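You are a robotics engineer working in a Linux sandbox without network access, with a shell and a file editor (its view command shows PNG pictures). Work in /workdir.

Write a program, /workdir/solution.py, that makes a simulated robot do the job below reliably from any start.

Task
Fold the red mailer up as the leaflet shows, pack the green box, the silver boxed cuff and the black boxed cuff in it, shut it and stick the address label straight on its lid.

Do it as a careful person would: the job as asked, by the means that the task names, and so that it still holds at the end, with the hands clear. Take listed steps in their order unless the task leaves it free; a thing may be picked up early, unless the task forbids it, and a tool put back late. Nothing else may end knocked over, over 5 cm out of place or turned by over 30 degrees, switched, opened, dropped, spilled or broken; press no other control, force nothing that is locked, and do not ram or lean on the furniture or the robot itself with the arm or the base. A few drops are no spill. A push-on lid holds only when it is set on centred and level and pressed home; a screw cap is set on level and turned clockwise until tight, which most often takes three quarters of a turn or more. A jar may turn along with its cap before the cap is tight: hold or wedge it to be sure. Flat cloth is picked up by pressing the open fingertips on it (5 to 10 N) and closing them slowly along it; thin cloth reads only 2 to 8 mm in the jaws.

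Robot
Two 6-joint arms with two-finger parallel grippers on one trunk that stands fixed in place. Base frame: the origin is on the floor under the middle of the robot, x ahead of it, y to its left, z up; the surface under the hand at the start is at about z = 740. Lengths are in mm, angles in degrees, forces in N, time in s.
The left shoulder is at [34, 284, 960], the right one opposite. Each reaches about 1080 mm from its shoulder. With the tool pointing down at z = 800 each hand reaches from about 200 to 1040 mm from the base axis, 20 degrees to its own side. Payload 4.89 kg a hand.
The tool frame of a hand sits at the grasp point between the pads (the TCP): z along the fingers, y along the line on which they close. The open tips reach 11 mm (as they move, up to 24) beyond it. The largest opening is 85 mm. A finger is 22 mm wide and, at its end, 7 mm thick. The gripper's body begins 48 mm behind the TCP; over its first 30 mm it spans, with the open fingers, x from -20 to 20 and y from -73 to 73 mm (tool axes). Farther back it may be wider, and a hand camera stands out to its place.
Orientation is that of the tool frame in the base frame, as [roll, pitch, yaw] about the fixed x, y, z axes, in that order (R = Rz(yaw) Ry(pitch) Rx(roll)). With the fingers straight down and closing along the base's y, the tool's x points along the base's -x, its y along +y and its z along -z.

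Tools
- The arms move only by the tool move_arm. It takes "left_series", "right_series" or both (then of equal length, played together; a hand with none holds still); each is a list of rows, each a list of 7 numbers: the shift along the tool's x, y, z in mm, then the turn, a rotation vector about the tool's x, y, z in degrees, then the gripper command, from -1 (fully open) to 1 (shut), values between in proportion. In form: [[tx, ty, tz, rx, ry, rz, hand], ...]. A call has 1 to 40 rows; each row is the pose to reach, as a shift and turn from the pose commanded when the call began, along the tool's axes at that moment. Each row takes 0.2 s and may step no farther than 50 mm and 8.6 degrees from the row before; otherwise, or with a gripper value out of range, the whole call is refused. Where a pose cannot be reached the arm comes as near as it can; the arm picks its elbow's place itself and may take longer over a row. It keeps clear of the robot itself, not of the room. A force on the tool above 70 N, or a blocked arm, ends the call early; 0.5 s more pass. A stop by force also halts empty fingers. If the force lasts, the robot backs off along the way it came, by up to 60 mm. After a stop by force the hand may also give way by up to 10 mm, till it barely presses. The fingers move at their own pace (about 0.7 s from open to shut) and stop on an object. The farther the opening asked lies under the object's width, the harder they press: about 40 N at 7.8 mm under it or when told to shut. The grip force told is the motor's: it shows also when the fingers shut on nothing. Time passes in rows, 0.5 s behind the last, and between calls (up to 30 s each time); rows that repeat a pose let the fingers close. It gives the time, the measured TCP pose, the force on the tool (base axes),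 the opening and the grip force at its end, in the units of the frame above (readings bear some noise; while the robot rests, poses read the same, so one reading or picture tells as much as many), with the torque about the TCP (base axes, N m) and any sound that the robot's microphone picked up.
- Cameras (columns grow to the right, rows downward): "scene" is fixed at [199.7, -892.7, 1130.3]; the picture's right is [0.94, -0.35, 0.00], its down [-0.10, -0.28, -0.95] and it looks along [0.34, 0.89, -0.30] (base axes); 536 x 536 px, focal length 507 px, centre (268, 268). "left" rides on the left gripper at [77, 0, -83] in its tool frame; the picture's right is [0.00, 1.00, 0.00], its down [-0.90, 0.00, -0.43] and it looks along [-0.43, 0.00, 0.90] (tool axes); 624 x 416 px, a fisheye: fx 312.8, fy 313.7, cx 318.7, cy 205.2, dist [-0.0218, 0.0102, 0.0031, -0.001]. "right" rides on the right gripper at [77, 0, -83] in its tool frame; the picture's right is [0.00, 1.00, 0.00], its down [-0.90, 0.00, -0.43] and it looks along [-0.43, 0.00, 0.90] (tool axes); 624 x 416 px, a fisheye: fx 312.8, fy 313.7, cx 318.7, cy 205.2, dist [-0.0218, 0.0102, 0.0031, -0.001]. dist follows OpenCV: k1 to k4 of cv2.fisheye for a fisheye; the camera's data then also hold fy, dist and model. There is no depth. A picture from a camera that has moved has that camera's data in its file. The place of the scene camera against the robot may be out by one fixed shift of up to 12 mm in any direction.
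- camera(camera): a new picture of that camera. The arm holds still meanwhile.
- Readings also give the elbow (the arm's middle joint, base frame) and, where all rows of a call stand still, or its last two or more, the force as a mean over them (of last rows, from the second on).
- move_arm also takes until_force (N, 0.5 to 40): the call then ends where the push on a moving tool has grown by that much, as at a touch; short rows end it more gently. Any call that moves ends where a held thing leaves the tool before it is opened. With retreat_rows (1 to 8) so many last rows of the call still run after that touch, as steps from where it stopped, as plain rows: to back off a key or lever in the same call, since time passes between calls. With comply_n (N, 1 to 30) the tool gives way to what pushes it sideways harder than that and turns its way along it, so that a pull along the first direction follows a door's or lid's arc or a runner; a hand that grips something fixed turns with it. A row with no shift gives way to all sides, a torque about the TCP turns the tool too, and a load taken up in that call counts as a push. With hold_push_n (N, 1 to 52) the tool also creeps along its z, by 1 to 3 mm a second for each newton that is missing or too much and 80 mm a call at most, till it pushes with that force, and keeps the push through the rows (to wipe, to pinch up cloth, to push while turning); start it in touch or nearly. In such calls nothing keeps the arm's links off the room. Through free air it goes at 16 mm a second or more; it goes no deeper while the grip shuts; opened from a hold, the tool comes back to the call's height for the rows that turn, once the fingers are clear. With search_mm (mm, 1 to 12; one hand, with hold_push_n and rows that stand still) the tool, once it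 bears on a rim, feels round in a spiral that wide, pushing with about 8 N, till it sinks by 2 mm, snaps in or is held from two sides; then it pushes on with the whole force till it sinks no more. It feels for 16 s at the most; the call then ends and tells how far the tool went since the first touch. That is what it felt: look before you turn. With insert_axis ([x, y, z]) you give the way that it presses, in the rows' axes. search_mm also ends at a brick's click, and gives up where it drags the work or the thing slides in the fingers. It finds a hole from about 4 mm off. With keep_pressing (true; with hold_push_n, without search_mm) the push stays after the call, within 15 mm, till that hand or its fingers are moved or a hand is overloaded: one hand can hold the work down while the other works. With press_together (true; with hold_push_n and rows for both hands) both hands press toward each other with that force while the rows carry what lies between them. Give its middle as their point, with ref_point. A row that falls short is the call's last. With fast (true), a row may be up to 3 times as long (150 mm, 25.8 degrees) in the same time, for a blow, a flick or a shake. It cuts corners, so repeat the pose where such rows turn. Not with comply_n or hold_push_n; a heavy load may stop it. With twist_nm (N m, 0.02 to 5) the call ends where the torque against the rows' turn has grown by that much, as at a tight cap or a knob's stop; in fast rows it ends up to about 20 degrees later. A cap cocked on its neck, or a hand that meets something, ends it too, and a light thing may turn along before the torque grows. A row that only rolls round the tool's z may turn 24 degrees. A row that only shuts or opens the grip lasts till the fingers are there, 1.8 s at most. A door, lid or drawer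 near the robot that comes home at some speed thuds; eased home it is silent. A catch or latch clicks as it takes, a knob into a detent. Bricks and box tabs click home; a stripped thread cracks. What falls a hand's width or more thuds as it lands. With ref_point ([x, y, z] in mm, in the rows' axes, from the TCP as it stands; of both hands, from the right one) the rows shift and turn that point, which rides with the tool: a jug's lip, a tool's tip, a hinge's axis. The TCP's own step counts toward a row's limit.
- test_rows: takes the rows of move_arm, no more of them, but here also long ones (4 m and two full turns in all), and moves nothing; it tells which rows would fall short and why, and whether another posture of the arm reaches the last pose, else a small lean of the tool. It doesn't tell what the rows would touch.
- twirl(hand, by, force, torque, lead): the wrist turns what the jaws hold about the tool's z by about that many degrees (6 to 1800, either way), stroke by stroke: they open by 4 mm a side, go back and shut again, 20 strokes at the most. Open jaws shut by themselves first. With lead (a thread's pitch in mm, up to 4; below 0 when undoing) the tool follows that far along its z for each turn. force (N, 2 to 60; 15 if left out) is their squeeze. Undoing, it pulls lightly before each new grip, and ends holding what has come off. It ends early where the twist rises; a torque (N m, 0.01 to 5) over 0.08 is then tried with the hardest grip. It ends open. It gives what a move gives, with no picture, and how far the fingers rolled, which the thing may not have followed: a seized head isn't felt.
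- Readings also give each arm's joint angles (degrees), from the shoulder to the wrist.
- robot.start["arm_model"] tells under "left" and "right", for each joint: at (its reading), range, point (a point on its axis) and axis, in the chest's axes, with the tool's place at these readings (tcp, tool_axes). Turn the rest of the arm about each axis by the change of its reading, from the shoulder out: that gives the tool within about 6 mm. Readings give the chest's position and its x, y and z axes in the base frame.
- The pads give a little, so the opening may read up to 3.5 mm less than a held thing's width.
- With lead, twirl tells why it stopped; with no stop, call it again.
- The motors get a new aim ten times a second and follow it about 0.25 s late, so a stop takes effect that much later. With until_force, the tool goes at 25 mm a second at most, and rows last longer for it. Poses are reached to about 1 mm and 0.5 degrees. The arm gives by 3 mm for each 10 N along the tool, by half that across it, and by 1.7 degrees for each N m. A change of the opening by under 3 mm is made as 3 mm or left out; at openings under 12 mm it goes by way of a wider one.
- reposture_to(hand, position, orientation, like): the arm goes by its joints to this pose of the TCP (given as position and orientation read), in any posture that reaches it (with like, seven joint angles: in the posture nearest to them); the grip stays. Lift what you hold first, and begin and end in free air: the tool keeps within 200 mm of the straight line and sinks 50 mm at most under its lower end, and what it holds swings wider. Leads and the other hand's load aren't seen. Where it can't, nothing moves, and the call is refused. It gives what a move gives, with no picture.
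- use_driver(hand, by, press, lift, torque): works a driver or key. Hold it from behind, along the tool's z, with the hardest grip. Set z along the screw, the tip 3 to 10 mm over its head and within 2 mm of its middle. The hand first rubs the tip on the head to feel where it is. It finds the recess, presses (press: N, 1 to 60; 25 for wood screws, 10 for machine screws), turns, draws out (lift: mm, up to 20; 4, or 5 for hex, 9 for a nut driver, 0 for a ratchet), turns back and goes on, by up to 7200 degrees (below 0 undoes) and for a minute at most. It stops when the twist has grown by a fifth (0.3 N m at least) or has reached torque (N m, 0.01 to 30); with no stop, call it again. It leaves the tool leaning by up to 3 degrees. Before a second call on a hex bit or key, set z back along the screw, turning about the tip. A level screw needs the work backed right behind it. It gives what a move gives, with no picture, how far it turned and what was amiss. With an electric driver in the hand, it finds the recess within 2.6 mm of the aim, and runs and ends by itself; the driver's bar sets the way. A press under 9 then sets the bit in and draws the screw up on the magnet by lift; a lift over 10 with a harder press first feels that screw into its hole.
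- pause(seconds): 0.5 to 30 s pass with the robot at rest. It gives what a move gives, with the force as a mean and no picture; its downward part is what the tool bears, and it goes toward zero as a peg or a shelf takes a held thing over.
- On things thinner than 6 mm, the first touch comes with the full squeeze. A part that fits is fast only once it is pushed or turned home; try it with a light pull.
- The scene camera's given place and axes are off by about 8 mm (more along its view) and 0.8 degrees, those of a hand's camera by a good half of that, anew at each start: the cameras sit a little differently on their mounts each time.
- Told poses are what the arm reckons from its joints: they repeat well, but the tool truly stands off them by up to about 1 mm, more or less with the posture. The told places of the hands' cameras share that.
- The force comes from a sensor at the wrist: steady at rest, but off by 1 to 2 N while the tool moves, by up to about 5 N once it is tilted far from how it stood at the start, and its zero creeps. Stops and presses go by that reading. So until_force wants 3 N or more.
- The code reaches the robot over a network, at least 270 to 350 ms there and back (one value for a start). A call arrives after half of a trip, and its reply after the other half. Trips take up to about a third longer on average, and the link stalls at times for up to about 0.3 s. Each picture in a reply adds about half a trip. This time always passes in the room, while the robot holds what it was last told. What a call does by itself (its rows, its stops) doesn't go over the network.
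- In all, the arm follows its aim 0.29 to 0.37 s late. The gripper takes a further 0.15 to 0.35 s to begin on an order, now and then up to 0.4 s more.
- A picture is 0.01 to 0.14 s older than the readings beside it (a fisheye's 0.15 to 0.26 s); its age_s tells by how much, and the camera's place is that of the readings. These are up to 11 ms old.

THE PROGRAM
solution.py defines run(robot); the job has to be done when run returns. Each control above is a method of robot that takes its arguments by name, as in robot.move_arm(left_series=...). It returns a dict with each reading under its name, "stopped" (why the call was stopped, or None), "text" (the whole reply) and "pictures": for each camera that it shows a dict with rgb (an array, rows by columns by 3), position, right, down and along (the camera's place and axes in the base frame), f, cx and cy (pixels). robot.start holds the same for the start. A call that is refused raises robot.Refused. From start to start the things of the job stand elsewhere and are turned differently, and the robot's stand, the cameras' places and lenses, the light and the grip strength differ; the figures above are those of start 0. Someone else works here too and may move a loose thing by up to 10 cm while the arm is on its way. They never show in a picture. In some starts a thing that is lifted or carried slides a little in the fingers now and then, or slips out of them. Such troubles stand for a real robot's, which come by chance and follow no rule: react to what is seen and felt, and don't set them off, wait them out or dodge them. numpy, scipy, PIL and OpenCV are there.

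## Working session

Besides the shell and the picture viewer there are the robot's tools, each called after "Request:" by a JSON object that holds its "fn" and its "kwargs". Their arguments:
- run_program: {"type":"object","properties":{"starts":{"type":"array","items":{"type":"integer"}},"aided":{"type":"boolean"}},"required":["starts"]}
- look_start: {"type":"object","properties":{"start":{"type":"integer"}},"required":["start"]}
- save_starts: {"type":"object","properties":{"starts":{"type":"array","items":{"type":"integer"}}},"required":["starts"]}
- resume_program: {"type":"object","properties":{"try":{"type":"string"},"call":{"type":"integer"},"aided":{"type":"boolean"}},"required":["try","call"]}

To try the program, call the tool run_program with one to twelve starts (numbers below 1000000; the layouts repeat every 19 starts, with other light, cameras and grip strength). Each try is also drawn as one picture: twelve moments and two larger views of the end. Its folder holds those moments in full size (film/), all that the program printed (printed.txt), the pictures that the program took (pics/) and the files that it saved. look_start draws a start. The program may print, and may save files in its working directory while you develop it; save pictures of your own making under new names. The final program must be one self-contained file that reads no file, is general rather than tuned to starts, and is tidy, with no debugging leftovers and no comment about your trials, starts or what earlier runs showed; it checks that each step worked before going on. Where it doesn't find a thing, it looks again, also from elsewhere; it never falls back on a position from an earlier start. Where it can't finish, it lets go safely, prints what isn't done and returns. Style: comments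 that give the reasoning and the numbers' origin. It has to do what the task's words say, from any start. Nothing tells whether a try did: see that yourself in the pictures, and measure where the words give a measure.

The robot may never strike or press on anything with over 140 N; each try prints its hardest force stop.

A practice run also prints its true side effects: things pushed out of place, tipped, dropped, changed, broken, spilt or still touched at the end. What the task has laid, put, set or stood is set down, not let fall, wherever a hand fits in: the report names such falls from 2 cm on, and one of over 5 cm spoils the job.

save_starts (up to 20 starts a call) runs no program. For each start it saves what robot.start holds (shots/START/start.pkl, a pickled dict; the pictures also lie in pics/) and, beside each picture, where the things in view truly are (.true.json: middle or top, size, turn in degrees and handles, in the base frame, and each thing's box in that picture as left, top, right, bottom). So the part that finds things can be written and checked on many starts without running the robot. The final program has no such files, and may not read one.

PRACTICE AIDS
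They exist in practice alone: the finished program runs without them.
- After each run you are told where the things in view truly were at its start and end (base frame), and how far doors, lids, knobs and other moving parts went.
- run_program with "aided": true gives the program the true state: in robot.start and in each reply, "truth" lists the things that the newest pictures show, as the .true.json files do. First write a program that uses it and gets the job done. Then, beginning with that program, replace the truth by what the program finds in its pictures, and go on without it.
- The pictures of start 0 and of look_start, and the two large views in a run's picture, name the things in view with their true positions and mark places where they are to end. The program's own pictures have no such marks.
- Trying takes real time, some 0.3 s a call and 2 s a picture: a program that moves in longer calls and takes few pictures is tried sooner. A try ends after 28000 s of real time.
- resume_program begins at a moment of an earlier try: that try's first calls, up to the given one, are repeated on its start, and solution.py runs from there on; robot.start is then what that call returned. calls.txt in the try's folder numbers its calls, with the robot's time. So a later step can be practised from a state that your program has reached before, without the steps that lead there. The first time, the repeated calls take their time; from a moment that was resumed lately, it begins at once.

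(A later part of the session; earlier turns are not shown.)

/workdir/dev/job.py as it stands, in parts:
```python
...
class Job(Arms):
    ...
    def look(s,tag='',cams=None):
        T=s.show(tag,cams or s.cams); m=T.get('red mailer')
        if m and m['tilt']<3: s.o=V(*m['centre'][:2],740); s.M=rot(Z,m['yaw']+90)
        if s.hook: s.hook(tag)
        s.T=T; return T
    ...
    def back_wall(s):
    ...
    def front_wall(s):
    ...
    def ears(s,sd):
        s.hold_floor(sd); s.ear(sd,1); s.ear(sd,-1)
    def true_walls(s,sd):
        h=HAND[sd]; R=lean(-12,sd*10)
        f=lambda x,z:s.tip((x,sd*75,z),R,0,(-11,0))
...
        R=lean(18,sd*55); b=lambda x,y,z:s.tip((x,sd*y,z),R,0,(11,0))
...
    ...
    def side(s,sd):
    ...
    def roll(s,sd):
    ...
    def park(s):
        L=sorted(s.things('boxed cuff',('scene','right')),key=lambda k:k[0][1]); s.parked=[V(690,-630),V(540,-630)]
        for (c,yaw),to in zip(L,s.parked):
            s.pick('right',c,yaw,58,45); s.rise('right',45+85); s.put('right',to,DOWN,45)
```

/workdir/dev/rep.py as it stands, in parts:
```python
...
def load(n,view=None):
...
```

```bash
cd /workdir; cat dev/job.py; cat dev/rep.py
```

```text
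HAND={1:'left',-1:'right'}; XC,YC=500,-170; XR=0
def cs(a): return np.cos(np.radians(a)),np.sin(np.radians(a))
def unit(v): v=np.array(v,float); return v/np.linalg.norm(v)
def lean(lx=0,ly=0,yaw=0):
    """tool pointing down, its body leaning toward +x by lx and toward +y by ly; yaw 0: camera toward the robot"""
    a=np.hypot(lx,ly)
    return (rot((-ly,lx,0),a) if a else np.eye(3))@rot(Z,yaw)@DOWN
class Job(Arms):
    def __init__(s,robot):
        super().__init__(robot); s.hook=None; s.cams=('scene',)
    def look(s,tag='',cams=None):
        T=s.show(tag,cams or s.cams); m=T.get('red mailer')
        if m and m['tilt']<3: s.o=V(*m['centre'][:2],740); s.M=rot(Z,m['yaw']+90)
        if s.hook: s.hook(tag)
        s.T=T; return T
    def log(s,tag,cams=None):
        s.show(tag,cams or s.cams)
        if s.hook: s.hook(tag)
    def tip(s,p,R,g=0,off=(0,0)):
        """waypoint that puts the point off (tool x, y) of the fingertips' plane at p; p, R in the mailer frame"""
        R=s.M@R; return (s.o+s.M@V(*p)-R@V(*off,tipz(g)),R,g)
    def where(s,h,off=(0,0)):
        p,R=s.pose(h); return s.M.T@(p+R@V(*off,tipz(min(85,s.last[h+'_finger_gap'])))-s.o)
    def run(s,h,ws,**kw): return s.play(**{h:ws},**kw)
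    def rise(s,h,z=150):
        p,R=s.cmd[h]; s.go(h,V(p[0],p[1],max(p[2],740+z)))
    def hold(s,h,x,y,R,n=20,high=120):
        low=7*abs(R[2,1])+11*abs(R[2,0])
        s.run(h,[s.tip((x,y,high),R),s.tip((x,y,14+low),R)])
        s.run(h,[s.tip((x,y,-6),R)],until_force=5)
        s.run(h,[(None,)]*6,hold_push_n=n,keep_pressing=True,insert_axis=[float(v) for v in (s.M@R).T@-Z])
    def rub(s,h,E,u,r,cam=-X,pre=4,top=45,n=3,shrink=1.5,g=78):
        R0=frame(-Z,u)
        if R0[:,0]@cam<0: R0=frame(-Z,-u)
        sg=np.sign(u@R0[:,1]); off=(0,-sg*g/2)
        at=lambda d,z,t=3.5,g=g:s.tip(E+u*d+Z*z,rot(np.cross(Z,u),-t)@R0,g,(0,-sg*g/2))
        s.run(h,[at(-8,120),at(-8,8)]); s.run(h,[at(-8,-6)],until_force=3); z0=s.where(h,off)[2]+.3
        s.run(h,[at(-6,z0+.8),at(-3,z0)]); d=-3; F0=s.force(h)
        while -(s.force(h)-F0)@s.M@u<pre and d<10: d+=1; s.run(h,[at(d,z0)])
        print('   rub z0',round(z0,1),'d',d,s.where(h,off),s.force(h))
        s.run(h,[at(d+r-(r-shrink*k/n)*cs(top*k/n)[0],z0+(r-shrink*k/n)*cs(top*k/n)[1]) for k in range(1,n+1)])
        s.log('rubbed')
        s.run(h,[at(-8,r*.6,12),at(-10,20,30),at(-4,7,40)])
        return at
    def back_wall(s):
        s.play(left=[s.tip((200,120,200),DOWN)],right=[s.tip((200,-150,200),DOWN,78)])
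        s.hold('left',226,20,lean(0,10))
        at=s.rub('right',V(226,-168,0),Y,66)
        s.rise('left',60); s.hold('left',-44,20,lean(-20,10,-30),30,60)
        def wing(a,b,w,g=0,psi=35,out=0):
            rb,n=V(cs(b)[0],0,cs(b)[1]),V(-cs(b)[1],0,cs(b)[0]); c,sn=cs(w); d=-Y*c+n*sn
            z=-(d*cs(psi)[0]+rb*cs(psi)[1]); p=V(66.5+79*cs(a)[0],-102,1.5+79*cs(a)[1])+82*rb+39*d-z*out
            return s.o+s.M@p,s.M@frame(z,Y*sn+n*c),g
        s.run('right',[at(14,7,40),at(24,10,30),wing(0,0,75,78,15,-4),wing(0,0,78,50,35),wing(0,0,80,4),wing(0,0,80),(None,)])
        s.run('right',[wing(*k) for k in ((15,15,76),(30,30,68),(45,44,56),(60,58,42),(75,68,27),(90,78,12),(103,83,5),(115,88,0),(135,96,-8),(150,100,-15),(160,100,-15),(170,100,-15),(170,100,-15))]); s.log('over')
        s.run('right',[wing(*k) for k in ((160,100,-15),(145,98,-12),(130,92,-8),(110,80,0),(92,65,0))])
        s.run('left',[s.tip((-50,25,60),lean(-20,10,-30)),s.tip((-30,120,200),DOWN)]); s.log('free')
        s.o=V(s.o[0],YC,740); s.run('right',[wing(92,65,0)],step=25)
        s.o=V(max(XC,s.o[0]+10),YC,740); s.M=np.eye(3); s.run('right',[wing(92,65,0)],step=25,turn=4)
        s.run('right',[wing(92,65,0,50),(None,),wing(92,65,0,50,out=70)]); s.look('back wall')
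    def front_wall(s):
        s.play(left=[s.tip((-60,130,200),DOWN,78),s.tip((-106,70,150),lean(yaw=-90),78)],right=[s.tip((-20,-230,190),DOWN),s.tip((0,-120,170),DOWN)])
        s.hold('right',36,-45,lean(-8,-6),30)
        at=s.rub('left',V(-145.5,65,0),X,79,cam=Y,top=42)
        P=lambda a,r,t,g=78:at(79-r*cs(a)[0],r*cs(a)[1],t,g)
        s.run('left',[at(14,7,40),at(24,16,40)]+[P(a,58,40) for a in (30,45,60,75,90,100)]); s.log('100')
        s.run('left',[P(a,60,40) for a in (85,70,55,42)]+[P(30,100,40),P(30,100,40,0),(None,)]); s.log('rest')
        def push(a,r=64):
            c,sn=cs(a); R=lean(-np.interp(a,[120,170],[42,25]),np.interp(a,[90,150],[0,15]),-90)
            return s.tip((-66.5-r*c-1.5*sn,60,1.5+r*sn-1.5*c),R,0,(0,7))
        s.run('left',[push(a) for a in (38,50,65,80,95,110,125,140,150,160,170,170)]); s.log('over')
        s.run('left',[push(a) for a in (155,140,125,110,95,80)]+[push(70,110)]); s.look('front wall')
    def ear(s,sd,e,top=170,z=24,r=47):
        """sd side, e=-1 front +1 back"""
        h=HAND[sd]; inn=V(-e,0,0); H=V(e*66.5,sd*110,1.5)
        def at(a,zz=z,rr=r):
            c,sn=cs(a); d=V(0,sd,0)*c+inn*sn; nrm=V(0,sd,0)*sn-inn*c
            if e>0: R=lean(*V(np.interp(a,[-20,40,130,170],[12,0,-10,-11]),sd*np.interp(a,[0,45,90,130,170],[53,46,36,24,10])))
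            else: R=lean(*V(np.interp(a,[0,50,130,170],[-14,0,10,11]),sd*np.interp(a,[-20,50,90,130,170],[0,34,36,24,10])))
            R=rot(Z,sd*e*np.clip(a,-45,0))@R; n=R.T@nrm
            p=H+d*rr+nrm*(1.5+11*abs(n[0])+7*abs(n[1])); p[2]=zz
            return s.tip(p,R)
        s.run(h,([at(-10,110,150),at(-45,40,130),at(-62,z,70)] if e>0 else [at(-20,110,100),at(-64,100,52)])+[at(-62,z,52)]); s.log('in')
        s.run(h,[at(a) for a in np.arange(-50,91,10)],step=30); s.log('90')
        s.run(h,[at(a) for a in np.arange(100,top+1,10)],step=30); s.log('ear max')
        s.run(h,[at(150),at(130),at(105),at(80),at(70,z,55),at(70,110,90)]); s.log('ear rest')
    def hold_floor(s,sd):
        """the hand of the far side holds the floor while side sd is worked"""
        h,o=HAND[sd],HAND[-sd]; R=lean(0,-sd*8,sd*90)
        s.rise(h,150); s.rise(o,150)
        s.play(**{h:[s.tip((-20,sd*230,150),DOWN)],o:[s.tip((-5,-sd*75,130),R)]})
        s.hold(o,0,-sd*55,R,30)
    def ears(s,sd):
        s.hold_floor(sd); s.ear(sd,1); s.ear(sd,-1)
    def true_walls(s,sd):
        h=HAND[sd]; R=lean(-12,sd*10)
        f=lambda x,z:s.tip((x,sd*75,z),R,0,(-11,0))
        s.run(h,[f(-100,120),f(-100,45),f(-72,45),f(-63,45),f(-63,45),f(-72,45),f(-100,45),f(-100,120)]); s.log('front')
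        R=lean(18,sd*55); b=lambda x,y,z:s.tip((x,sd*y,z),R,0,(11,0))
        s.run(h,[b(60,260,130),b(100,230,50),b(95,95,42),b(72,95,42),b(63,95,42),b(63,95,42),b(72,95,42),b(95,95,42),b(100,230,50),b(60,260,130)]); s.log('back')
    def two(s,sd,yo,zo,tilt,g):
        return s.tip((XR,sd*yo,zo),lean(0,sd*tilt),g,(0,sd*g/2))
    def upper(s,sd,y,z,tilt,g):
        return s.tip((XR,sd*y,z),lean(0,sd*tilt),g,(0,-sd*(g/2+3.5)))
    def side(s,sd):
        h=HAND[sd]; log=s.log
        at=s.rub(h,V(XR,sd*277,0),-sd*Y,80,top=40)
        s.run(h,[at(14,7,40),at(26,18,40)]); log('under')
        P=lambda a,r,t,g=78:at(164-r*cs(a)[0],r*cs(a)[1],t,g)
        s.run(h,[P(20,135,40),P(35,130,40),P(50,125,35),P(65,122,35),P(80,120,35),P(95,118,35),P(106,113,35,45)]); log('over')
        s.run(h,[P(95,118,35,45),P(85,122,35),P(65,130,35),P(50,150,35),P(45,190,40)]); log('free')
        u=lambda a,r,t,g=66:s.upper(sd,113+r*cs(a)[0],r*cs(a)[1],t,g)
        s.run(h,[u(40,165,45),u(45,125,45),u(60,118,45),u(75,116,45)]); log('75')
        s.run(h,[u(90,115,45),u(105,113,45)]); log('105')
        s.run(h,[s.two(sd,117,60,42,64)]); log('two')
    def roll(s,sd):
        h=HAND[sd]; two=lambda *a:s.two(sd,*a); log=s.log
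        for t,g,z in ((25,58,62),(12,52,58),(4,46,52),(0,38,46),(0,24,40),(0,13,34)):
            s.run(h,[two(116,z,t,g)]); log(f'{t} {g}')
            if s.force(h)[2]>30: return False
        s.run(h,[two(116,19,0,13)]); log('low')
        s.run(h,[(None,)]*6,hold_push_n=25); log('25')
        r=s.run(h,[(None,None,5)]*2); log('shut')
        r=s.run(h,[(None,)]*10,hold_push_n=50); print('click' in r['text']); log('50')
        s.run(h,[two(120,30,0,24),two(120,100,0,24)]); log('out')
    def things(s,name,cams):
        L=[]
        for c in cams:
            for t in s.r.camera(camera=c)['truth']:
                if t['name']==name and not any(np.hypot(*(V(*t['centre'][:2])-k[0]))<5 for k in L): L.append((V(*t['centre'][:2]),t['yaw']))
        return L
    def pick(s,h,c,yaw,width,z,high=130):
        R=lean(yaw=(yaw+90)%180-90); g=min(85,width+20)
        s.run(h,[(V(*c,740+high+z),R,g),(V(*c,740+z),R,g)])
        s.run(h,[(None,None,width-5)]*2); print('   grip',s.last[h+'_finger_gap'],s.last[h+'_finger_force'])
    def put(s,h,c,R,z,high=130):
        s.go(h,V(*c,s.cmd[h][0][2]),R); s.go(h,V(*c,740+z+6))
        s.go(h,V(*c,740+z-8),until_force=4); print('   put',s.pose(h)[0])
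        s.run(h,[(None,None,s.gap[h]+18)]*2); s.rise(h,z+high)
    def park(s):
        L=sorted(s.things('boxed cuff',('scene','right')),key=lambda k:k[0][1]); s.parked=[V(690,-630),V(540,-630)]
        for (c,yaw),to in zip(L,s.parked):
            s.pick('right',c,yaw,58,45); s.rise('right',45+85); s.put('right',to,DOWN,45)
import sys,time,traceback,atexit; sys.path.insert(0,'/workdir/dev')
exec(open('/workdir/dev/lib.py').read()+open('/workdir/dev/job.py').read())
from sim import Sim
def setup(view=None,layout=0,imp=2,pre={},**kw):
    S=Sim(layout,**{'things':False,'kk':1.8,**kw}); S.m.opt.impratio=imp; S.preset(**pre); J=Job(S); J.look()
    def hook(t):
        if view is not None: S.snap(t,**view)
        c=[c for c in S.contacts() if not c[0].endswith('/floor') or 'pad' not in c[0]]
        if c: print('      ',c)
        if S.notes: top(S,4)
    J.hook=hook
    if view is not None: atexit.register(lambda:(S.film and S.sheet(),top(S)))
    return S,J

def top(S,n=6):
    print('   notes',sorted(S.notes.items(),key=lambda k:-k[1])[:n]); S.notes={}
def save(S,J,n):
    pickle.dump((S,{k:v for k,v in J.__dict__.items() if k not in('hook','r')}),open(f'/workdir/tmp/{n}.pkl','wb'))
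def load(n,view=None):
    S,D=pickle.load(open(f'/workdir/tmp/{n}.pkl','rb')); S.film=[]; S.notes={}; J=Job(S); J.__dict__.update(D)
    def hook(t):
        if view is not None: S.snap(t,**view)
        c=[c for c in S.contacts() if not c[0].endswith('/floor') or 'pad' not in c[0]]
        if c: print('      ',c[:4])
        if S.notes: top(S,4)
    J.hook=hook
    if view is not None: atexit.register(lambda:(S.film and S.sheet(),top(S)))
    return S,J
```

View /workdir/start0/pics/000_scene.png

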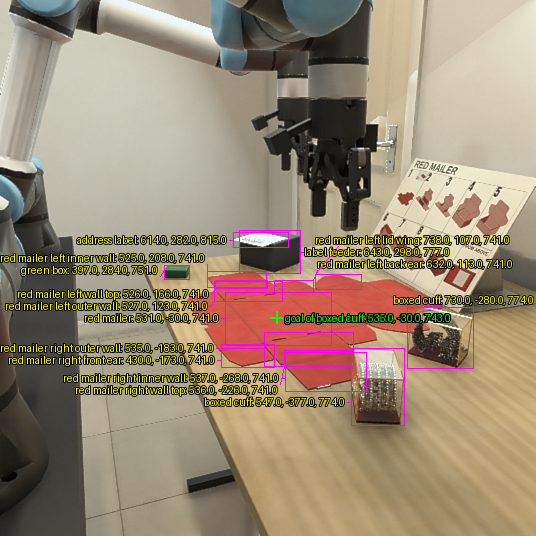

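```bash
cd /workdir; cat > tmp/t.py <<'E'
exec(open('/workdir/dev/rep.py').read())
S,J=load('ears',dict(az=-150,el=30,at=(0,0,60),fov=520))
J.side(-1); J.roll(-1)
E
time python tmp/t.py
```

```text
   rub z0 0.7 d 3 [  -0.1 -275.2    0.7] [ 0.  -6.5  0.4]
rubbed | ([499.7, -166.7, 741.6], -90.9, 0) bw=91 fw=90 lbe=90 lfe=91 l=-20 rbe=92 rfe=93 riw=19 rlw=4 row=3 rwt=18 | F [-0.2 10.3 30.3] [ 0.  -3.1  1.2]
       [('right pad-1/right inner wall', 3.2)]
   notes [('fold right-1', 1.8)]
under | ([499.8, -167.4, 741.5], -90.8, 0) bw=90 fw=90 lbe=90 lfe=91 l=-20 rbe=92 rfe=93 riw=7 rlw=4 row=6 rwt=8 | F [ 0.   1.2 30. ] [-0.  -0.3 -0. ]
       [('right pad-1/right inner wall', 0.7)]
over | ([499.7, -167.4, 741.5], -90.9, 0) bw=90 fw=90 lbe=90 lfe=91 l=-20 rbe=92 rfe=93 riw=29 rlw=4 row=82 rwt=38 | F [-0.1  0.7 30. ] [ 0.2 -0.7  3.2]
       [('right pad-1/right inner wall', 3.0)]
   notes [('fold right-1', 1.2)]
free | ([499.8, -167.4, 741.6], -90.8, 0) bw=90 fw=90 lbe=90 lfe=91 l=-20 rbe=92 rfe=93 riw=9 rlw=4 row=38 rwt=15 | F [ 0.   0.2 30. ] [ 0. -0.  0.]
75 | ([499.8, -167.3, 741.6], -90.8, 0) bw=90 fw=90 lbe=90 lfe=91 l=-20 rbe=92 rfe=93 riw=13 rlw=4 row=65 rwt=20 | F [ 0.   0.4 29.9] [ 0.1 -1.3  1.3]
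       [('right pad1/right inner wall', 1.3)]
105 | ([499.8, -167.3, 741.6], -90.8, 0) bw=90 fw=90 lbe=90 lfe=91 l=-20 rbe=92 rfe=93 riw=20 rlw=4 row=89 rwt=30 | F [-0.1  0.5 30. ] [ 0.3 -0.9  2.8]
       [('right pad1/right inner wall', 2.7)]
two | ([499.8, -167.2, 741.5], -90.8, 0) bw=90 fw=90 lbe=90 lfe=91 l=-20 rbe=92 rfe=93 riw=28 rlw=4 row=90 rwt=38 | F [-0.   0.7 30.1] [ 0.1 -0.7  2.6]
       [('right front ear/right outer wall', 0.2), ('right back ear/right outer wall', 0.2), ('right pad1/right inner wall', 2.6)]
25 58 | ([499.8, -167.2, 741.6], -90.8, 0) bw=90 fw=90 lbe=90 lfe=91 l=-20 rbe=92 rfe=93 riw=40 rlw=4 row=89 rwt=50 | F [-0.   0.5 30. ] [ 0.1 -0.2  2.9]
       [('right pad1/right inner wall', 3.0)]
12 52 | ([499.8, -167.2, 741.6], -90.8, 0) bw=90 fw=90 lbe=90 lfe=91 l=-20 rbe=92 rfe=93 riw=50 rlw=4 row=88 rwt=63 | F [ 0.   0.3 30.1] [0.  0.1 3.3]
       [('right pad1/right inner wall', 3.2)]
4 46 | ([499.8, -167.2, 741.5], -90.8, 0) bw=90 fw=90 lbe=90 lfe=91 l=-20 rbe=92 rfe=93 riw=56 rlw=4 row=88 rwt=73 | F [ 0.   0.2 29.8] [-0.   0.2  3.8]
       [('right pad1/right inner wall', 3.2)]
0 38 | ([499.8, -167.2, 741.6], -90.8, 0) bw=90 fw=90 lbe=90 lfe=91 l=-20 rbe=90 rfe=90 riw=67 rlw=4 row=88 rwt=77 | F [ 0.   0.  30.1] [-0.   1.8  3.5]
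       [('right front ear/right inner wall', 1.3), ('right back ear/right outer wall', 0.5), ('right back ear/right inner wall', 1.5), ('right pad1/right inner wall', 3.7)]
0 24 | ([499.8, -167.3, 741.6], -90.8, 0) bw=90 fw=90 lbe=90 lfe=91 l=-20 rbe=90 rfe=90 riw=83 rlw=4 row=89 rwt=82 | F [-0.  -0.3 30.1] [0.  3.3 3. ]
       [('right front ear/right outer wall', 0.6), ('right front ear/right inner wall', 1.8), ('right back ear/right outer wall', 0.6), ('right back ear/right inner wall', 2.1)]
0 13 | ([499.9, -167.3, 741.6], -90.8, 0) bw=90 fw=90 lbe=90 lfe=91 l=-20 rbe=90 rfe=90 riw=90 rlw=4 row=89 rwt=90 | F [ 0.  -0.4 30. ] [0.  2.5 1.7]
       [('right front ear/right inner wall', 0.2), ('right back ear/right inner wall', 0.2), ('right pad1/right inner wall', 2.5)]
low | ([499.9, -167.4, 741.6], -90.8, 0) bw=90 fw=90 lbe=90 lfe=91 l=-20 rbe=90 rfe=90 riw=90 rlw=4 row=89 rwt=90 | F [ 0.  -0.6 29.9] [0.  1.9 1.2]
       [('right front ear/right outer wall', 0.1), ('right front ear/right inner wall', 0.1), ('right back ear/right outer wall', 0.1), ('right back ear/right inner wall', 0.1)]
25 | ([499.9, -167.5, 741.5], -90.8, 0) bw=90 fw=90 lbe=90 lfe=91 low=1 l=-20 rbe=90 rfe=90 riw=90 rlw=4 row=90 rwt=91 | F [ 0.  -1.2 29.9] [ 0.2  1.7 26.5]
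       [('right front ear/right outer wall', 0.6), ('right front ear/right inner wall', 0.2), ('right back ear/right outer wall', 0.6), ('right back ear/right inner wall', 0.2)]
   notes [('touch right palm2/right wall top', 24.6)]
shut | ([499.9, -168.0, 741.4], -90.7, 0) bw=90 fw=90 lbe=90 lfe=91 low=1 l=-20 rbe=90 rfe=90 riw=90 rlw=4 row=89 rwt=91 | F [-0.4 -2.6 29.5] [ 0.8  5.8 27.2]
       [('right front ear/right outer wall', 0.9), ('right front ear/right inner wall', 4.8), ('right back ear/right outer wall', 0.9), ('right back ear/right inner wall', 5.3)]
   notes [('touch right palm2/right wall top', 34.3)]
False
50 | ([499.8, -168.5, 741.4], -90.5, 0) bw=90 fw=90 lbe=90 lfe=91 low=1 l=-20 rbe=90 rfe=90 riw=90 rlw=4 row=89 rwt=91 | F [-0.6 -2.5 29.8] [ 0.8  3.5 48.7]
       [('right front ear/right outer wall', 0.7), ('right front ear/right inner wall', 3.5), ('right back ear/right outer wall', 2.1), ('right back ear/right inner wall', 3.8)]
   notes [('touch right palm2/right wall top', 71.0)]
out | ([499.9, -168.4, 741.5], -90.5, 0) bw=90 fw=90 lbe=90 lfe=91 low=1 l=-20 rbe=90 rfe=90 riw=90 rlw=4 row=90 rwt=90 | F [-0.2 -1.1 30. ] [-0.  -0.   0.1]
       [('right front ear/right outer wall', 0.7), ('right back ear/right outer wall', 0.5)]
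   notes [('touch right palm2/right wall top', 19.3)]
   notes []
real	0m10.009s
user	0m9.651s
sys	0m0.235s
```

```bash
cd /workdir; cat > tmp/e.py <<'E'
def run(robot,J=None):
    J=J or Job(robot); J.look('start',('scene','left','right'))
    J.park(); J.back_wall(); J.front_wall(); J.ears(1); J.ears(-1); J.true_walls(-1)
    J.side(-1); J.roll(-1)
E
cat dev/lib.py dev/job.py tmp/e.py > solution.py
```

```text
(no output)
```

Request:
{"fn": "run_program", "kwargs": {"starts": [0], "aided": true}}

```text
start 0: the program ran to its end; ended at 282 s after 150 calls; force stops 0; side effects: po mailer right inner is still touched; po mailer left side is still touched; picture: runs/036_start0/film.png
truly, at the start (base frame, mm): red mailer middle [531.0, -30.0, 741.0], turned -89.0 degrees; green box middle [397.0, 284.0, 751.0], turned -23.0 degrees; red mailer inside top [535.0, -30.0, 743.0], turned -89.0 degrees; boxed cuff middle [547.0, -377.0, 774.0], turned 65.0 degrees; boxed cuff middle [730.0, -280.0, 774.0], turned -57.0 degrees; address label middle [614.0, 282.0, 815.0], turned -61.0 degrees; red mailer right inner wall middle [537.0, -268.0, 741.0], turned to 0.0 degrees (shut 90.0, open 0.0); label feeder middle [643.0, 298.0, 777.0], turned -61.0 degrees; red mailer right wall top middle [536.0, -226.0, 741.0], turned to 0.0 degrees (shut 90.0, open 0.0); red mailer left back ear middle [632.0, 113.0, 741.0], turned to 0.0 degrees (shut 90.0, open 0.0); red mailer right outer wall middle [535.0, -183.0, 741.0], turned to -0.0 degrees (shut 90.0, open 0.0); red mailer left lid wing middle [738.0, 107.0, 741.0], turned to 0.0 degrees (shut 90.0, open 0.0); red mailer left wall top middle [526.0, 166.0, 741.0], turned to 0.0 degrees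 (shut 90.0, open 0.0); red mailer left inner wall middle [525.0, 208.0, 741.0], turned to 0.0 degrees (shut 90.0, open 0.0); red mailer right front ear middle [430.0, -173.0, 741.0], turned to -0.0 degrees (shut 90.0, open 0.0); red mailer left outer wall middle [527.0, 123.0, 741.0], turned to -0.0 degrees (shut 90.0, open 0.0)
truly, at the end (base frame, mm): red mailer middle [531.0, -165.0, 741.0], turned -101.0 degrees; green box middle [397.0, 284.0, 751.0], turned -23.0 degrees; red mailer inside top [535.0, -166.0, 743.0], turned -101.0 degrees; boxed cuff middle [691.0, -631.0, 774.0], turned 0.0 degrees; boxed cuff middle [540.0, -631.0, 774.0], turned 0.0 degrees; address label middle [614.0, 282.0, 815.0], turned -61.0 degrees; red mailer right wall top middle [514.0, -253.0, 819.0], turned to 59.5 degrees (shut 90.0, open 0.0); red mailer left back ear middle [641.0, -44.0, 775.0], turned to -11.8 degrees (shut 90.0, open 0.0); red mailer right inner wall middle [522.0, -212.0, 813.0], turned to 26.2 degrees (shut 90.0, open 0.0); red mailer left outer wall middle [559.0, -15.0, 741.0], turned to -0.0 degrees (shut 90.0, open 0.0); red mailer right outer wall middle [511.0, -266.0, 780.0], turned to 104.7 degrees (shut 90.0, open 0.0); red mailer right back ear middle [577.0, -260.0, 783.0], turned to 145.9 degrees (shut 90.0, open 0.0); red mailer left wall top middle [567.0, 28.0, 741.0], turned to 0.2 degrees (shut 90.0, open 0.0); red mailer left inner wall middle [575.0, 69.0, 742.0], turned to 0.1 degrees (shut 90.0, open 0.0); red mailer back wall middle [609.0, -180.0, 779.0], turned to 69.9 degrees (shut 90.0, open 0.0); red mailer right lid wing middle [632.0, -318.0, 871.0], turned to 6.9 degrees (shut 90.0, open 0.0)
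truly, parts that move: red mailer right inner wall turns from 90 (shut) to 0 (open) degrees: 0 at the start, 0 to 26.2 on the way, 26.2 at the end; red mailer right wall top turns from 90 (shut) to 0 (open) degrees: 0 at the start, 0 to 60 on the way, 59.5 at the end; red mailer left back ear turns from 90 (shut) to 0 (open) degrees: 0 at the start, -16.9 to 0 on the way, -11.8 at the end; red mailer right outer wall turns from 90 (shut) to 0 (open) degrees: -0 at the start, -0.1 to 104.8 on the way, 104.7 at the end; red mailer left lid wing turns from 90 (shut) to 0 (open) degrees: 0 at the start, -1.4 to 0 on the way, -1.4 at the end; red mailer left wall top turns from 90 (shut) to 0 (open) degrees: 0 at the start, 0 to 0.2 on the way, 0.2 at the end; red mailer left inner wall turns from 90 (shut) to 0 (open) degrees: 0 at the start, 0 to 0.1 on the way, 0.1 at the end; red mailer right front ear turns from 90 (shut) to 0 (open) degrees: -0 at the start, -0 to -0 on the way, 0 at the end
  0.1] [-1.4 -1.3 30.4]
ear rest | ([537.0, -170.0, 741.0], -97.0, 0) bw=61 lbe=-8 rbe=-8 | F [ 0.3  1.7 -0.2] [-1.5 -1.8 30.5]
in | ([536.0, -170.0, 742.0], -97.0, 0) bw=61 lbe=-8 lfe=1 rbe=-8 rlw=1 | F [-7.8  3.2 28.7] [1.2 1.7 2.9]
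90 | ([536.0, -170.0, 742.0], -97.0, 0) lbe=-12 rbe=90 | F [-7.3  3.1 28.6] [ 1.7 -1.3  1.5]
ear max | ([539.0, -171.0, 742.0], -97.0, 0) bw=64 lbe=-9 lfe=1 rbe=160 | F [-3.5  1.2 30.3] [-0.2 -1.8  0.5]
ear rest | ([539.0, -171.0, 742.0], -97.0, 0) bw=64 lbe=-9 rbe=84 | F [-2.6  1.4 29.1] [2.  0.3 2. ]
in | ([539.0, -171.0, 742.0], -97.0, 0) bw=64 lbe=-9 lfe=1 | F [-3.7  1.4 30.4] [ 0.7  0.1 -0.6]
90 | ([539.0, -171.0, 742.0], -97.0, 0) bw=64 lbe=-9 rbe=84 | F [-3.5  1.3 30.1] [ 1.6 -0.6  1.8]
ear max | ([539.0, -171.0, 742.0], -97.0, 0) bw=64 lbe=-9 rbe=84 | F [-3.   1.1 29.7] [0.7 0.1 1. ]
ear rest | ([539.0, -171.0, 742.0], -97.0, 0) bw=64 lbe=-9 rbe=84 rlw=6 | F [-3.1  1.6 30. ] [2.  0.3 1.1]
front | ([539.0, -171.0, 742.0], -97.0, 0) bw=64 lbe=-9 lfe=1 | F [-2.7  1.7 29.3] [ 0.7 -0.8  0. ]
back | ([531.0, -165.0, 742.0], -101.0, 0) bw=69 lbe=-12 lfe=1 llw=-1 rlw=7 | F [ 0.6  5.2 28.6] [2.5 1.4 3.3]
   rub z0 -0.4 d 1 [   0.1 -276.6   -0.4] [-1.  -6.7  2.1]
rubbed | ([531.0, -165.0, 742.0], -101.0, 0) bw=69 lbe=-12 llw=-1 rbe=84 riw=23 rwt=15 | F [ 0.8  5.  30.4] [ 0.8 -7.8  3.7]
under | ([531.0, -165.0, 742.0], -101.0, 0) bw=69 lbe=-12 llw=-1 rbe=84 riw=13 row=5 rwt=6 | F [ 0.8  4.6 30.4] [ 1.7 -0.8  1.3]
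over | ([531.0, -165.0, 741.0], -101.0, 0) lbe=-12 llw=-1 rbe=113 riw=14 rlw=7 row=98 rwt=10 | F [ 0.6  4.7 30.9] [ 1.7 -0.9  4.6]
free | ([531.0, -165.0, 742.0], -101.0, 0) bw=69 lbe=-12 lfe=1 llw=-1 riw=8 rlw=7 rwt=3 | F [ 0.5  5.2 31.4] [2.2 0.2 1.8]
75 | ([531.0, -165.0, 742.0], -101.0, 0) lbe=-12 llw=-1 rbe=84 riw=8 rlw=7 row=72 rwt=3 | F [ 0.7  4.8 31.1] [ 1.6 -0.3  2.1]
105 | ([531.0, -165.0, 742.0], -101.0, 0) lbe=-12 llw=-1 rbe=114 riw=14 rlw=7 row=98 rwt=9 | F [ 0.6  4.4 31.3] [ 2.4 -1.8  2.3]
two | ([531.0, -165.0, 741.0], -101.0, 0) lbe=-12 llw=-1 rbe=143 riw=18 rlw=7 row=104 rwt=12 | F [ 0.3  5.2 31.2] [ 2.1 -1.5  2.6]
25 58 | ([531.0, -165.0, 741.0], -101.0, 0) bw=69 lbe=-12 rbe=146 riw=23 rlw=7 row=105 rwt=33 | F [ 0.7  4.5 30.9] [ 1.9 -0.3  4.9]
12 52 | ([531.0, -165.0, 741.0], -101.0, 0) bw=69 lbe=-12 rbe=142 riw=23 rlw=7 row=104 rwt=60 | F [ 1.4  4.2 30.5] [-1.2  4.1 15.2]
4 46 | ([531.0, -165.0, 741.0], -101.0, 0) bw=70 lbe=-12 rbe=146 riw=26 rlw=7 row=105 rwt=59 | F [ 2.3  3.3 29.9] [-6.5 11.8 40.3]
```

```bash
cd /workdir; head -40 runs/036_start0/printed.txt
```

```text
start | ([531.0, -30.0, 741.0], -89.0, 0)  | F [0. 0. 0.] [0. 0. 0.]
   grip 58.1 19.3
   put [ 690.3 -630.3  784.2]
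   grip 58.1 19.5
   put [ 539.9 -630.6  784.8]
   rub z0 -0.1 d 1 [ 226.6 -169.3   -0.6] [-1.1 -5.9  2.1]
rubbed | ([531.0, -30.0, 742.0], -88.0, 0) rlw=44 | F [-5.1  2.8 18.9] [-0.1 -6.8  4.4]
over | ([532.0, -30.0, 741.0], -88.0, 0) bw=150 fw=1 l=-42 rbe=-39 rlw=-12 | F [-3.4  2.7 29.7] [ 8.3  2.9 22.1]
free | ([528.0, -31.0, 752.0], -90.0, 5) bw=77 lbe=-17 l=-17 rbe=-17 rlw=-1 tf=-1 | F [-0.3 -0.1  0.6] [1.9 1.  2.4]
back wall | ([531.0, -169.0, 742.0], -94.0, 0) l=-16 rbe=-17 rlw=-1 tf=-1 | F [0.5 0.2 0.2] [1.3 1.5 3.4]
   rub z0 0.1 d 4 [-143.2   65.3   -0.4] [-5.3 -0.9  2.4]
rubbed | ([533.0, -169.0, 741.0], -95.0, 0) bw=74 lfe=1 l=-16 rbe=-16 rlw=-1 | F [ 0.1 -0.6  0.3] [-3.7 -1.6 29.8]
100 | ([533.0, -169.0, 741.0], -95.0, 0) bw=74 lbe=-16 lfe=1 l=-16 rbe=-16 rlw=-1 | F [-0.5 -0.3  1. ] [-3.7 -1.6 29.2]
rest | ([533.0, -169.0, 741.0], -95.0, 0) bw=74 lbe=-16 lfe=1 l=-16 rbe=-16 rlw=-1 | F [ 0.2 -0.8  0.7] [-3.2 -1.4 29.6]
over | ([533.0, -169.0, 741.0], -95.0, 0) bw=74 lbe=-16 lfe=1 l=-16 rbe=-16 | F [0.  0.7 0.4] [-3.7 -1.9 29.9]
front wall | ([533.0, -169.0, 741.0], -95.0, 0) bw=74 lbe=-16 lfe=1 l=-16 rbe=-16 rlw=-1 | F [ 0.  -0.3  0.2] [-1.6 -0.2 29. ]
in | ([533.0, -169.0, 741.0], -95.0, 0) bw=74 lbe=-16 l=-16 rbe=-16 rlw=-1 | F [0.6 1.7 0.7] [-5.8  1.4 29.3]
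90 | ([533.0, -169.0, 741.0], -95.0, 0) bw=74 lbe=-16 rbe=-16 | F [-0.4  1.8  0.3] [-6.  -0.1 30. ]
ear max | ([537.0, -170.0, 741.0], -97.0, 0) bw=61 lbe=-8 rbe=-8 | F [-1.   1.3  0.3] [-1.5 -1.1 28.4]
ear rest | ([537.0, -170.0, 741.0], -97.0, 0) bw=61 lbe=-8 rbe=-8 | F [0.5 1.4 0.2] [-2.  -1.7 31.1]
in | ([537.0, -170.0, 741.0], -97.0, 0) bw=61 lfe=1 rbe=-8 | F [-0.1 -0.9  0.9] [-1.8 -1.7 31.6]
90 | ([537.0, -170.0, 741.0], -97.0, 0) bw=61 lbe=-8 rbe=-8 | F [0.2 1.3 0.5] [-2.3 -1.7 31. ]
ear max | ([537.0, -170.0, 741.0], -97.0, 0) bw=61 lbe=-8 lfe=1 rbe=-8 | F [-0.1  0.5  0.1] [-1.4 -1.3 30.4]
ear rest | ([537.0, -170.0, 741.0], -97.0, 0) bw=61 lbe=-8 rbe=-8 | F [ 0.3  1.7 -0.2] [-1.5 -1.8 30.5]
in | ([536.0, -170.0, 742.0], -97.0, 0) bw=61 lbe=-8 lfe=1 rbe=-8 rlw=1 | F [-7.8  3.2 28.7] [1.2 1.7 2.9]
90 | ([536.0, -170.0, 742.0], -97.0, 0) lbe=-12 rbe=90 | F [-7.3  3.1 28.6] [ 1.7 -1.3  1.5]
ear max | ([539.0, -171.0, 742.0], -97.0, 0) bw=64 lbe=-9 lfe=1 rbe=160 | F [-3.5  1.2 30.3] [-0.2 -1.8  0.5]
ear rest | ([539.0, -171.0, 742.0], -97.0, 0) bw=64 lbe=-9 rbe=84 | F [-2.6  1.4 29.1] [2.  0.3 2. ]
in | ([539.0, -171.0, 742.0], -97.0, 0) bw=64 lbe=-9 lfe=1 | F [-3.7  1.4 30.4] [ 0.7  0.1 -0.6]
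90 | ([539.0, -171.0, 742.0], -97.0, 0) bw=64 lbe=-9 rbe=84 | F [-3.5  1.3 30.1] [ 1.6 -0.6  1.8]
ear max | ([539.0, -171.0, 742.0], -97.0, 0) bw=64 lbe=-9 rbe=84 | F [-3.   1.1 29.7] [0.7 0.1 1. ]
ear rest | ([539.0, -171.0, 742.0], -97.0, 0) bw=64 lbe=-9 rbe=84 rlw=6 | F [-3.1  1.6 30. ] [2.  0.3 1.1]
front | ([539.0, -171.0, 742.0], -97.0, 0) bw=64 lbe=-9 lfe=1 | F [-2.7  1.7 29.3] [ 0.7 -0.8  0. ]
back | ([531.0, -165.0, 742.0], -101.0, 0) bw=69 lbe=-12 lfe=1 llw=-1 rlw=7 | F [ 0.6  5.2 28.6] [2.5 1.4 3.3]
   rub z0 -0.4 d 1 [   0.1 -276.6   -0.4] [-1.  -6.7  2.1]
rubbed | ([531.0, -165.0, 742.0], -101.0, 0) bw=69 lbe=-12 llw=-1 rbe=84 riw=23 rwt=15 | F [ 0.8  5.  30.4] [ 0.8 -7.8  3.7]
under | ([531.0, -165.0, 742.0], -101.0, 0) bw=69 lbe=-12 llw=-1 rbe=84 riw=13 row=5 rwt=6 | F [ 0.8  4.6 30.4] [ 1.7 -0.8  1.3]
over | ([531.0, -165.0, 741.0], -101.0, 0) lbe=-12 llw=-1 rbe=113 riw=14 rlw=7 row=98 rwt=10 | F [ 0.6  4.7 30.9] [ 1.7 -0.9  4.6]
free | ([531.0, -165.0, 742.0], -101.0, 0) bw=69 lbe=-12 lfe=1 llw=-1 riw=8 rlw=7 rwt=3 | F [ 0.5  5.2 31.4] [2.2 0.2 1.8]
75 | ([531.0, -165.0, 742.0], -101.0, 0) lbe=-12 llw=-1 rbe=84 riw=8 rlw=7 row=72 rwt=3 | F [ 0.7  4.8 31.1] [ 1.6 -0.3  2.1]
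```

View /workdir/runs/036_start0/film.png

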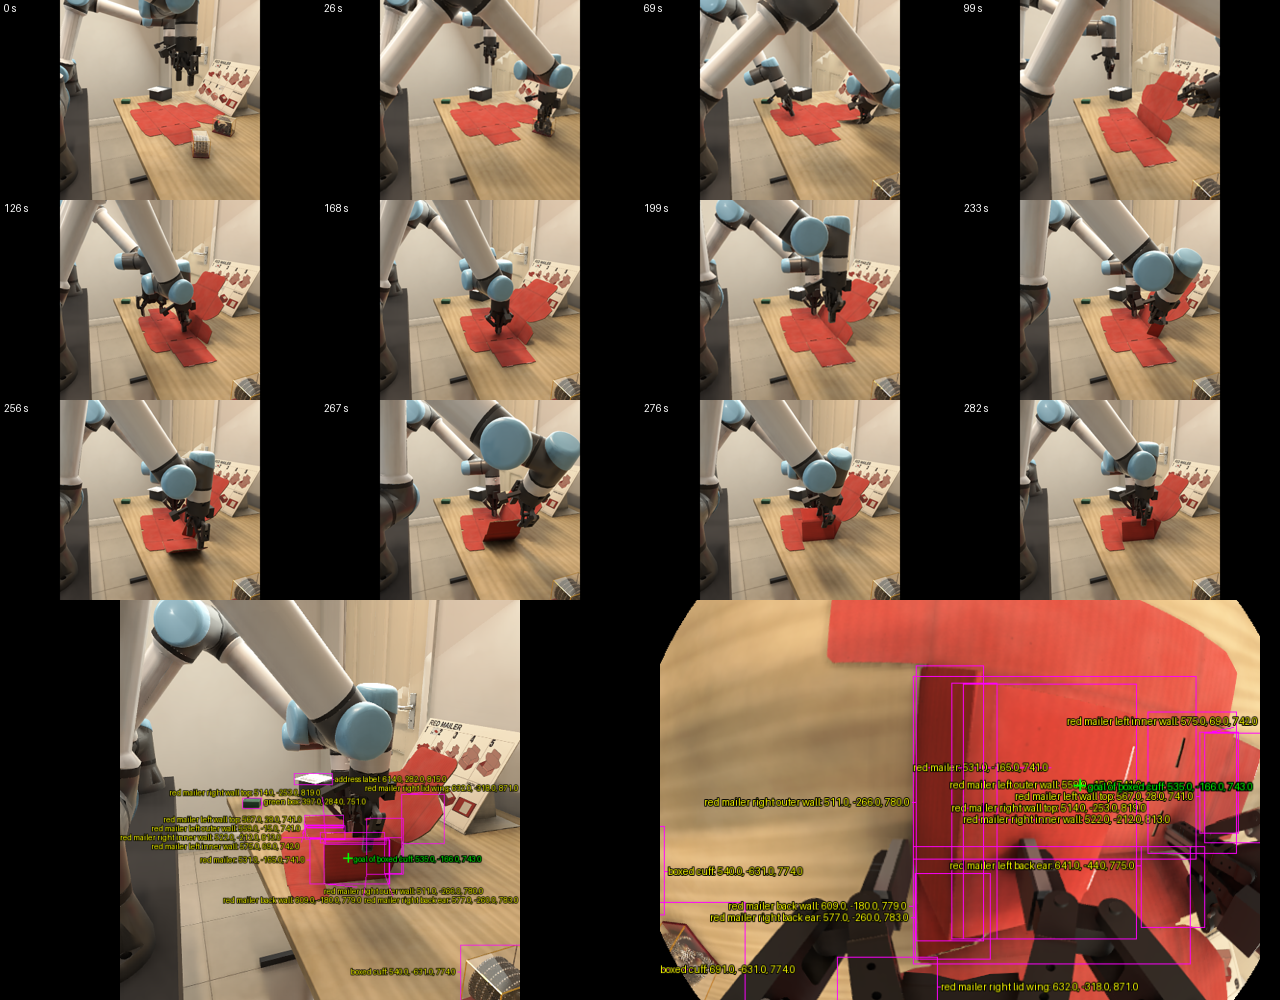

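```bash
cd /workdir; cat runs/035_start0/printed.txt; sed -n '/def back2/,/def front/p' runs/035_start0/solution.py | head -30; echo ----; cat runs/016_start0/printed.txt | head -30; sed -n '/def run(robot/,$p' runs/016_start0/solution.py | head -50
```

```text
start | ([531.0, -30.0, 742.0], -88.0, 0) rlw=18 | F [-5.5  2.7 19.4] [1.7 0.5 2.7]
held | ([531.0, -30.0, 741.0], -88.0, 0) rlw=18 | F [-4.7  3.4 28.4] [2.5 0.5 2.2]
under | ([531.0, -30.0, 741.0], -88.0, 0) rlw=34 | F [-4.8  3.2 30.1] [ 1.7 -1.5  1.3]
pinch | ([532.0, -30.0, 741.0], -88.0, 0) rlw=80 | F [-5.   4.2 30.3] [0.6 0.7 3.9]
2.9
(15, 15, 76) | ([532.0, -30.0, 742.0], -88.0, 1) bw=12 fw=1 l=3 rlw=76 tf=-1 | F [-5.1  4.2 30.8] [ 5.6  1.  -0.4]
(30, 30, 68) | ([532.0, -30.0, 743.0], -88.0, 1) bw=26 fw=1 l=4 rlw=68 tf=-1 | F [-5.8  2.2 31. ] [ 6.8 -1.4  0.4]
(60, 58, 42) | ([532.0, -30.0, 742.0], -88.0, 0) bw=58 fw=1 l=2 rlw=42 tf=-1 | F [-5.5  2.  29.9] [ 5.2 -1.7  0. ]
(90, 78, 12) | ([532.0, -30.0, 742.0], -88.0, 0) bw=87 fw=1 l=-7 rlw=13 tf=-1 | F [-5.7  1.9 30.3] [7.5 1.2 2.5]
(115, 88, 0) | ([532.0, -30.0, 741.0], -88.0, 0) bw=111 fw=1 l=-21 rlw=1 tf=-1 | F [-5.1  2.1 30.1] [ 7.9 -0.4  6.2]
(135, 96, -8) | ([532.0, -30.0, 741.0], -88.0, 0) bw=133 fw=1 l=-35 rlw=-8 | F [-5.   1.6 29.6] [ 5.2 -0.1  8.4]
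(150, 100, -15) | ([532.0, -30.0, 741.0], -88.0, 0) bw=146 fw=1 l=-44 rbe=-24 rlw=-14 | F [-4.4  1.3 29.2] [ 4.7  0.1 17.6]
(160, 100, -15) | ([532.0, -30.0, 741.0], -88.0, 0) bw=157 fw=1 lbe=-63 l=-55 rbe=-63 rlw=-14 | F [-4.5  1.6 29.4] [ 2.9 -0.1 23.1]
(168, 100, -15) | ([532.0, -30.0, 741.0], -88.0, 0) bw=162 fw=1 lbe=-79 l=-60 rbe=-79 rlw=-14 | F [-3.9  1.3 29.1] [ 1.5 -0.9 27.1]
(174, 100, -15) | ([532.0, -30.0, 741.0], -88.0, 0) bw=163 fw=1 lbe=-79 l=-61 rbe=-79 rlw=-14 | F [-3.9  1.1 28.8] [ 0.2  0.7 39.7]
back | ([532.0, -29.0, 743.0], -88.0, 1) bw=90 fw=2 lbe=-43 l=-27 rbe=-43 tf=-1 | F [-2.3  3.  30. ] [ 1.   4.2 -0.5]
back wall | ([532.0, -29.0, 741.0], -88.0, 0) bw=88 fw=1 lbe=-43 rbe=-43 rlw=2 | F [-2.   3.2 29.3] [2.4 1.6 3.4]
    def back2(s):
        at=lambda d,z,t,g=78:s.tip(V(226,-168+d,z),rot(np.cross(Z,Y),-t)@DOWN,g,(0,-g/2))
        s.rise('left',60); s.hold('left',-44,20,lean(-20,10,-30),30,60); s.log('held')
        def wing(a,b,w,g=0,psi=35,out=0):
            rb,n=V(cs(b)[0],0,cs(b)[1]),V(-cs(b)[1],0,cs(b)[0]); c,sn=cs(w); d=-Y*c+n*sn
            z=-(d*cs(psi)[0]+rb*cs(psi)[1]); p=V(66.5+79*cs(a)[0],-102,1.5+79*cs(a)[1])+82*rb+39*d-z*out
            return s.o+s.M@p,s.M@frame(z,Y*sn+n*c),g
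        s.run('right',[at(14,7,40),at(24,10,30)]); s.log('under')
        s.run('right',[wing(0,0,75,78,15,-4),wing(0,0,78,50,35),wing(0,0,80,4),wing(0,0,80),(None,)]); s.log('pinch'); print(s.last['right_finger_gap'])
        for k in ((15,15,76),(30,30,68),(60,58,42),(90,78,12),(115,88,0)):
            s.run('right',[wing(*k)]); s.log(str(k))
        for k in ((135,96,-8),(150,100,-15),(160,100,-15),(168,100,-15),(174,100,-15)):
            s.run('right',[wing(*k)]); s.log(str(k))
        s.run('right',[wing(*k) for k in ((160,100,-15),(145,98,-12),(130,92,-8),(110,80,0),(92,65,0))]); s.log('back')
        s.run('right',[wing(92,65,0,50),(None,),wing(92,65,0,50,out=70)]); s.look('back wall')
    def things(s,name,cams):
        L=[]
        for c in cams:
            for t in s.r.camera(camera=c)['truth']:
                if t['name']==name and not any(np.hypot(*(V(*t['centre'][:2])-k[0]))<5 for k in L): L.append((V(*t['centre'][:2]),t['yaw']))
        return L
    def pick(s,h,c,yaw,width,z,high=130):
        R=lean(yaw=(yaw+90)%180-90); g=min(85,width+20)
        s.run(h,[(V(*c,740+high+z),R,g),(V(*c,740+z),R,g)])
        s.run(h,[(None,None,width-5)]*2); print('   grip',s.last[h+'_finger_gap'],s.last[h+'_finger_force'])
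    def put(s,h,c,R,z,high=130):
        s.go(h,V(*c,s.cmd[h][0][2]),R); s.go(h,V(*c,740+z+6))
        s.go(h,V(*c,740+z-8),until_force=4); print('   put',s.pose(h)[0])
        s.run(h,[(None,None,s.gap[h]+18)]*2); s.rise(h,z+high)
    def park(s):
----
rest | ([539.0, -30.0, 741.0], -89.0, 0) fw=70 | F [ 4.3  3.1 14.8] [ 1.6 -1.  -1.2]
at 145 | ([540.0, -31.0, 741.0], -88.0, 0) fw=140 lfe=-9 rfe=-9 | F [-0.1  1.7 11.4] [-4.8 -0.8  4.8]
   back | ([540.0, -31.0, 741.0], -88.0, 0) fw=77 lfe=-1 rfe=-1 | F [ 1.   0.4 10.6] [ 1.7 -1.  -0.8]
at 160 | ([542.0, -31.0, 741.0], -88.0, 0) fw=150 lfe=-34 rfe=-34 | F [ 2.7  2.5 10.6] [-10.2  -1.   19.6]
   back | ([542.0, -31.0, 741.0], -88.0, 0) fw=83 lfe=-19 rfe=-19 | F [ 1.1  2.7 12.5] [ 1.8 -1.  -0.8]
at 175 | ([543.0, -31.0, 741.0], -87.0, 0) fw=162 lfe=-78 rfe=-78 | F [ 1.   4.1 12.3] [-7.3  0.7 25.6]
   back | ([543.0, -31.0, 741.0], -87.0, 0) fw=90 lfe=-39 rfe=-39 | F [ 0.7  4.6 12.3] [ 1.8 -0.9 -0.6]
later | ([543.0, -31.0, 741.0], -87.0, 0) fw=90 lfe=-39 rfe=-39 | F [ 0.7  4.6 12.3] [ 1.8 -0.9 -0.6]
def run(robot):
    A=Arms(robot)
    M=rot(Z,1.5); o=V(539,-30,740)
    W=lambda x,y,z:o+M@V(x,y,z)
    y=-30; cor=V(0,-7,tipz(0)); hx=-66.5
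    def at(a,rad,tilt=-40):
        t=np.radians(a); Rk=M@rot(Y,tilt)@rot(Z,90)@DOWN
        return (W(hx-rad*np.cos(t)-1.5*np.sin(t),y,max(8,1.5+rad*np.sin(t)-1.5*np.cos(t)))-Rk@cor,Rk)
    A.play(right=[at(b,62) for b in (75,65,55)]); A.show('rest',('right',))
    RL=M@rot(X,-35)@rot(Y,15)@rot(Z,-90)@DOWN
    A.go('left',A.cmd['left'][0]+V(0,0,25)); A.go('left',W(55,95,45),RL); A.go('left',W(55,95,10),until_force=5)
    A.play(left=[(None,)]*5,hold_push_n=12,keep_pressing=True,insert_axis=[float(v) for v in RL.T@-Z])
    tl=lambda a:np.interp(a,[55,120,175],[-40,-40,-10])
    for ang in (145,160,175):
        A.play(right=[at(b,62,tl(b)) for b in np.linspace(55,ang,12)]); A.show(f'at {ang}',('right',))
        A.play(right=[at(b,62,tl(b)) for b in np.linspace(ang,55,12)]); A.show(f'   back',('right',))
    robot.pause(seconds=20); A.show('later',('right',))
```

```bash
cd /workdir; sed -n 28,56p runs/036_start0/calls.txt | cut -c1-260; ls runs/036_start0/pics | head -20
```

```text
28 55.2 s move_arm
29 56.4 s move_arm
30 57.6 s move_arm
31 58.8 s move_arm
32 60.0 s move_arm
33 61.5 s move_arm
34 61.9 s camera
35 64.6 s move_arm
36 65.8 s move_arm
37 68.6 s move_arm
38 70.1 s move_arm
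39 72.3 s move_arm
40 80.9 s move_arm
41 87.2 s move_arm
42 87.6 s camera
43 90.3 s move_arm
44 92.8 s move_arm
45 93.1 s camera
46 95.4 s move_arm
47 96.6 s move_arm
48 99.1 s move_arm
49 99.4 s camera
50 105.5 s move_arm
51 107.7 s move_arm
52 109.5 s move_arm
53 111.7 s move_arm
54 113.5 s move_arm
55 114.8 s move_arm
56 116.2 s move_arm
000_left.json
000_left.png
000_right.json
000_right.png
000_scene.json
000_scene.png
001_scene.json
001_scene.png
002_left.json
002_left.png
003_right.json
003_right.png
004_scene.json
004_scene.png
005_right.json
005_right.png
044_scene.json
044_scene.png
055_scene.json
055_scene.png
```

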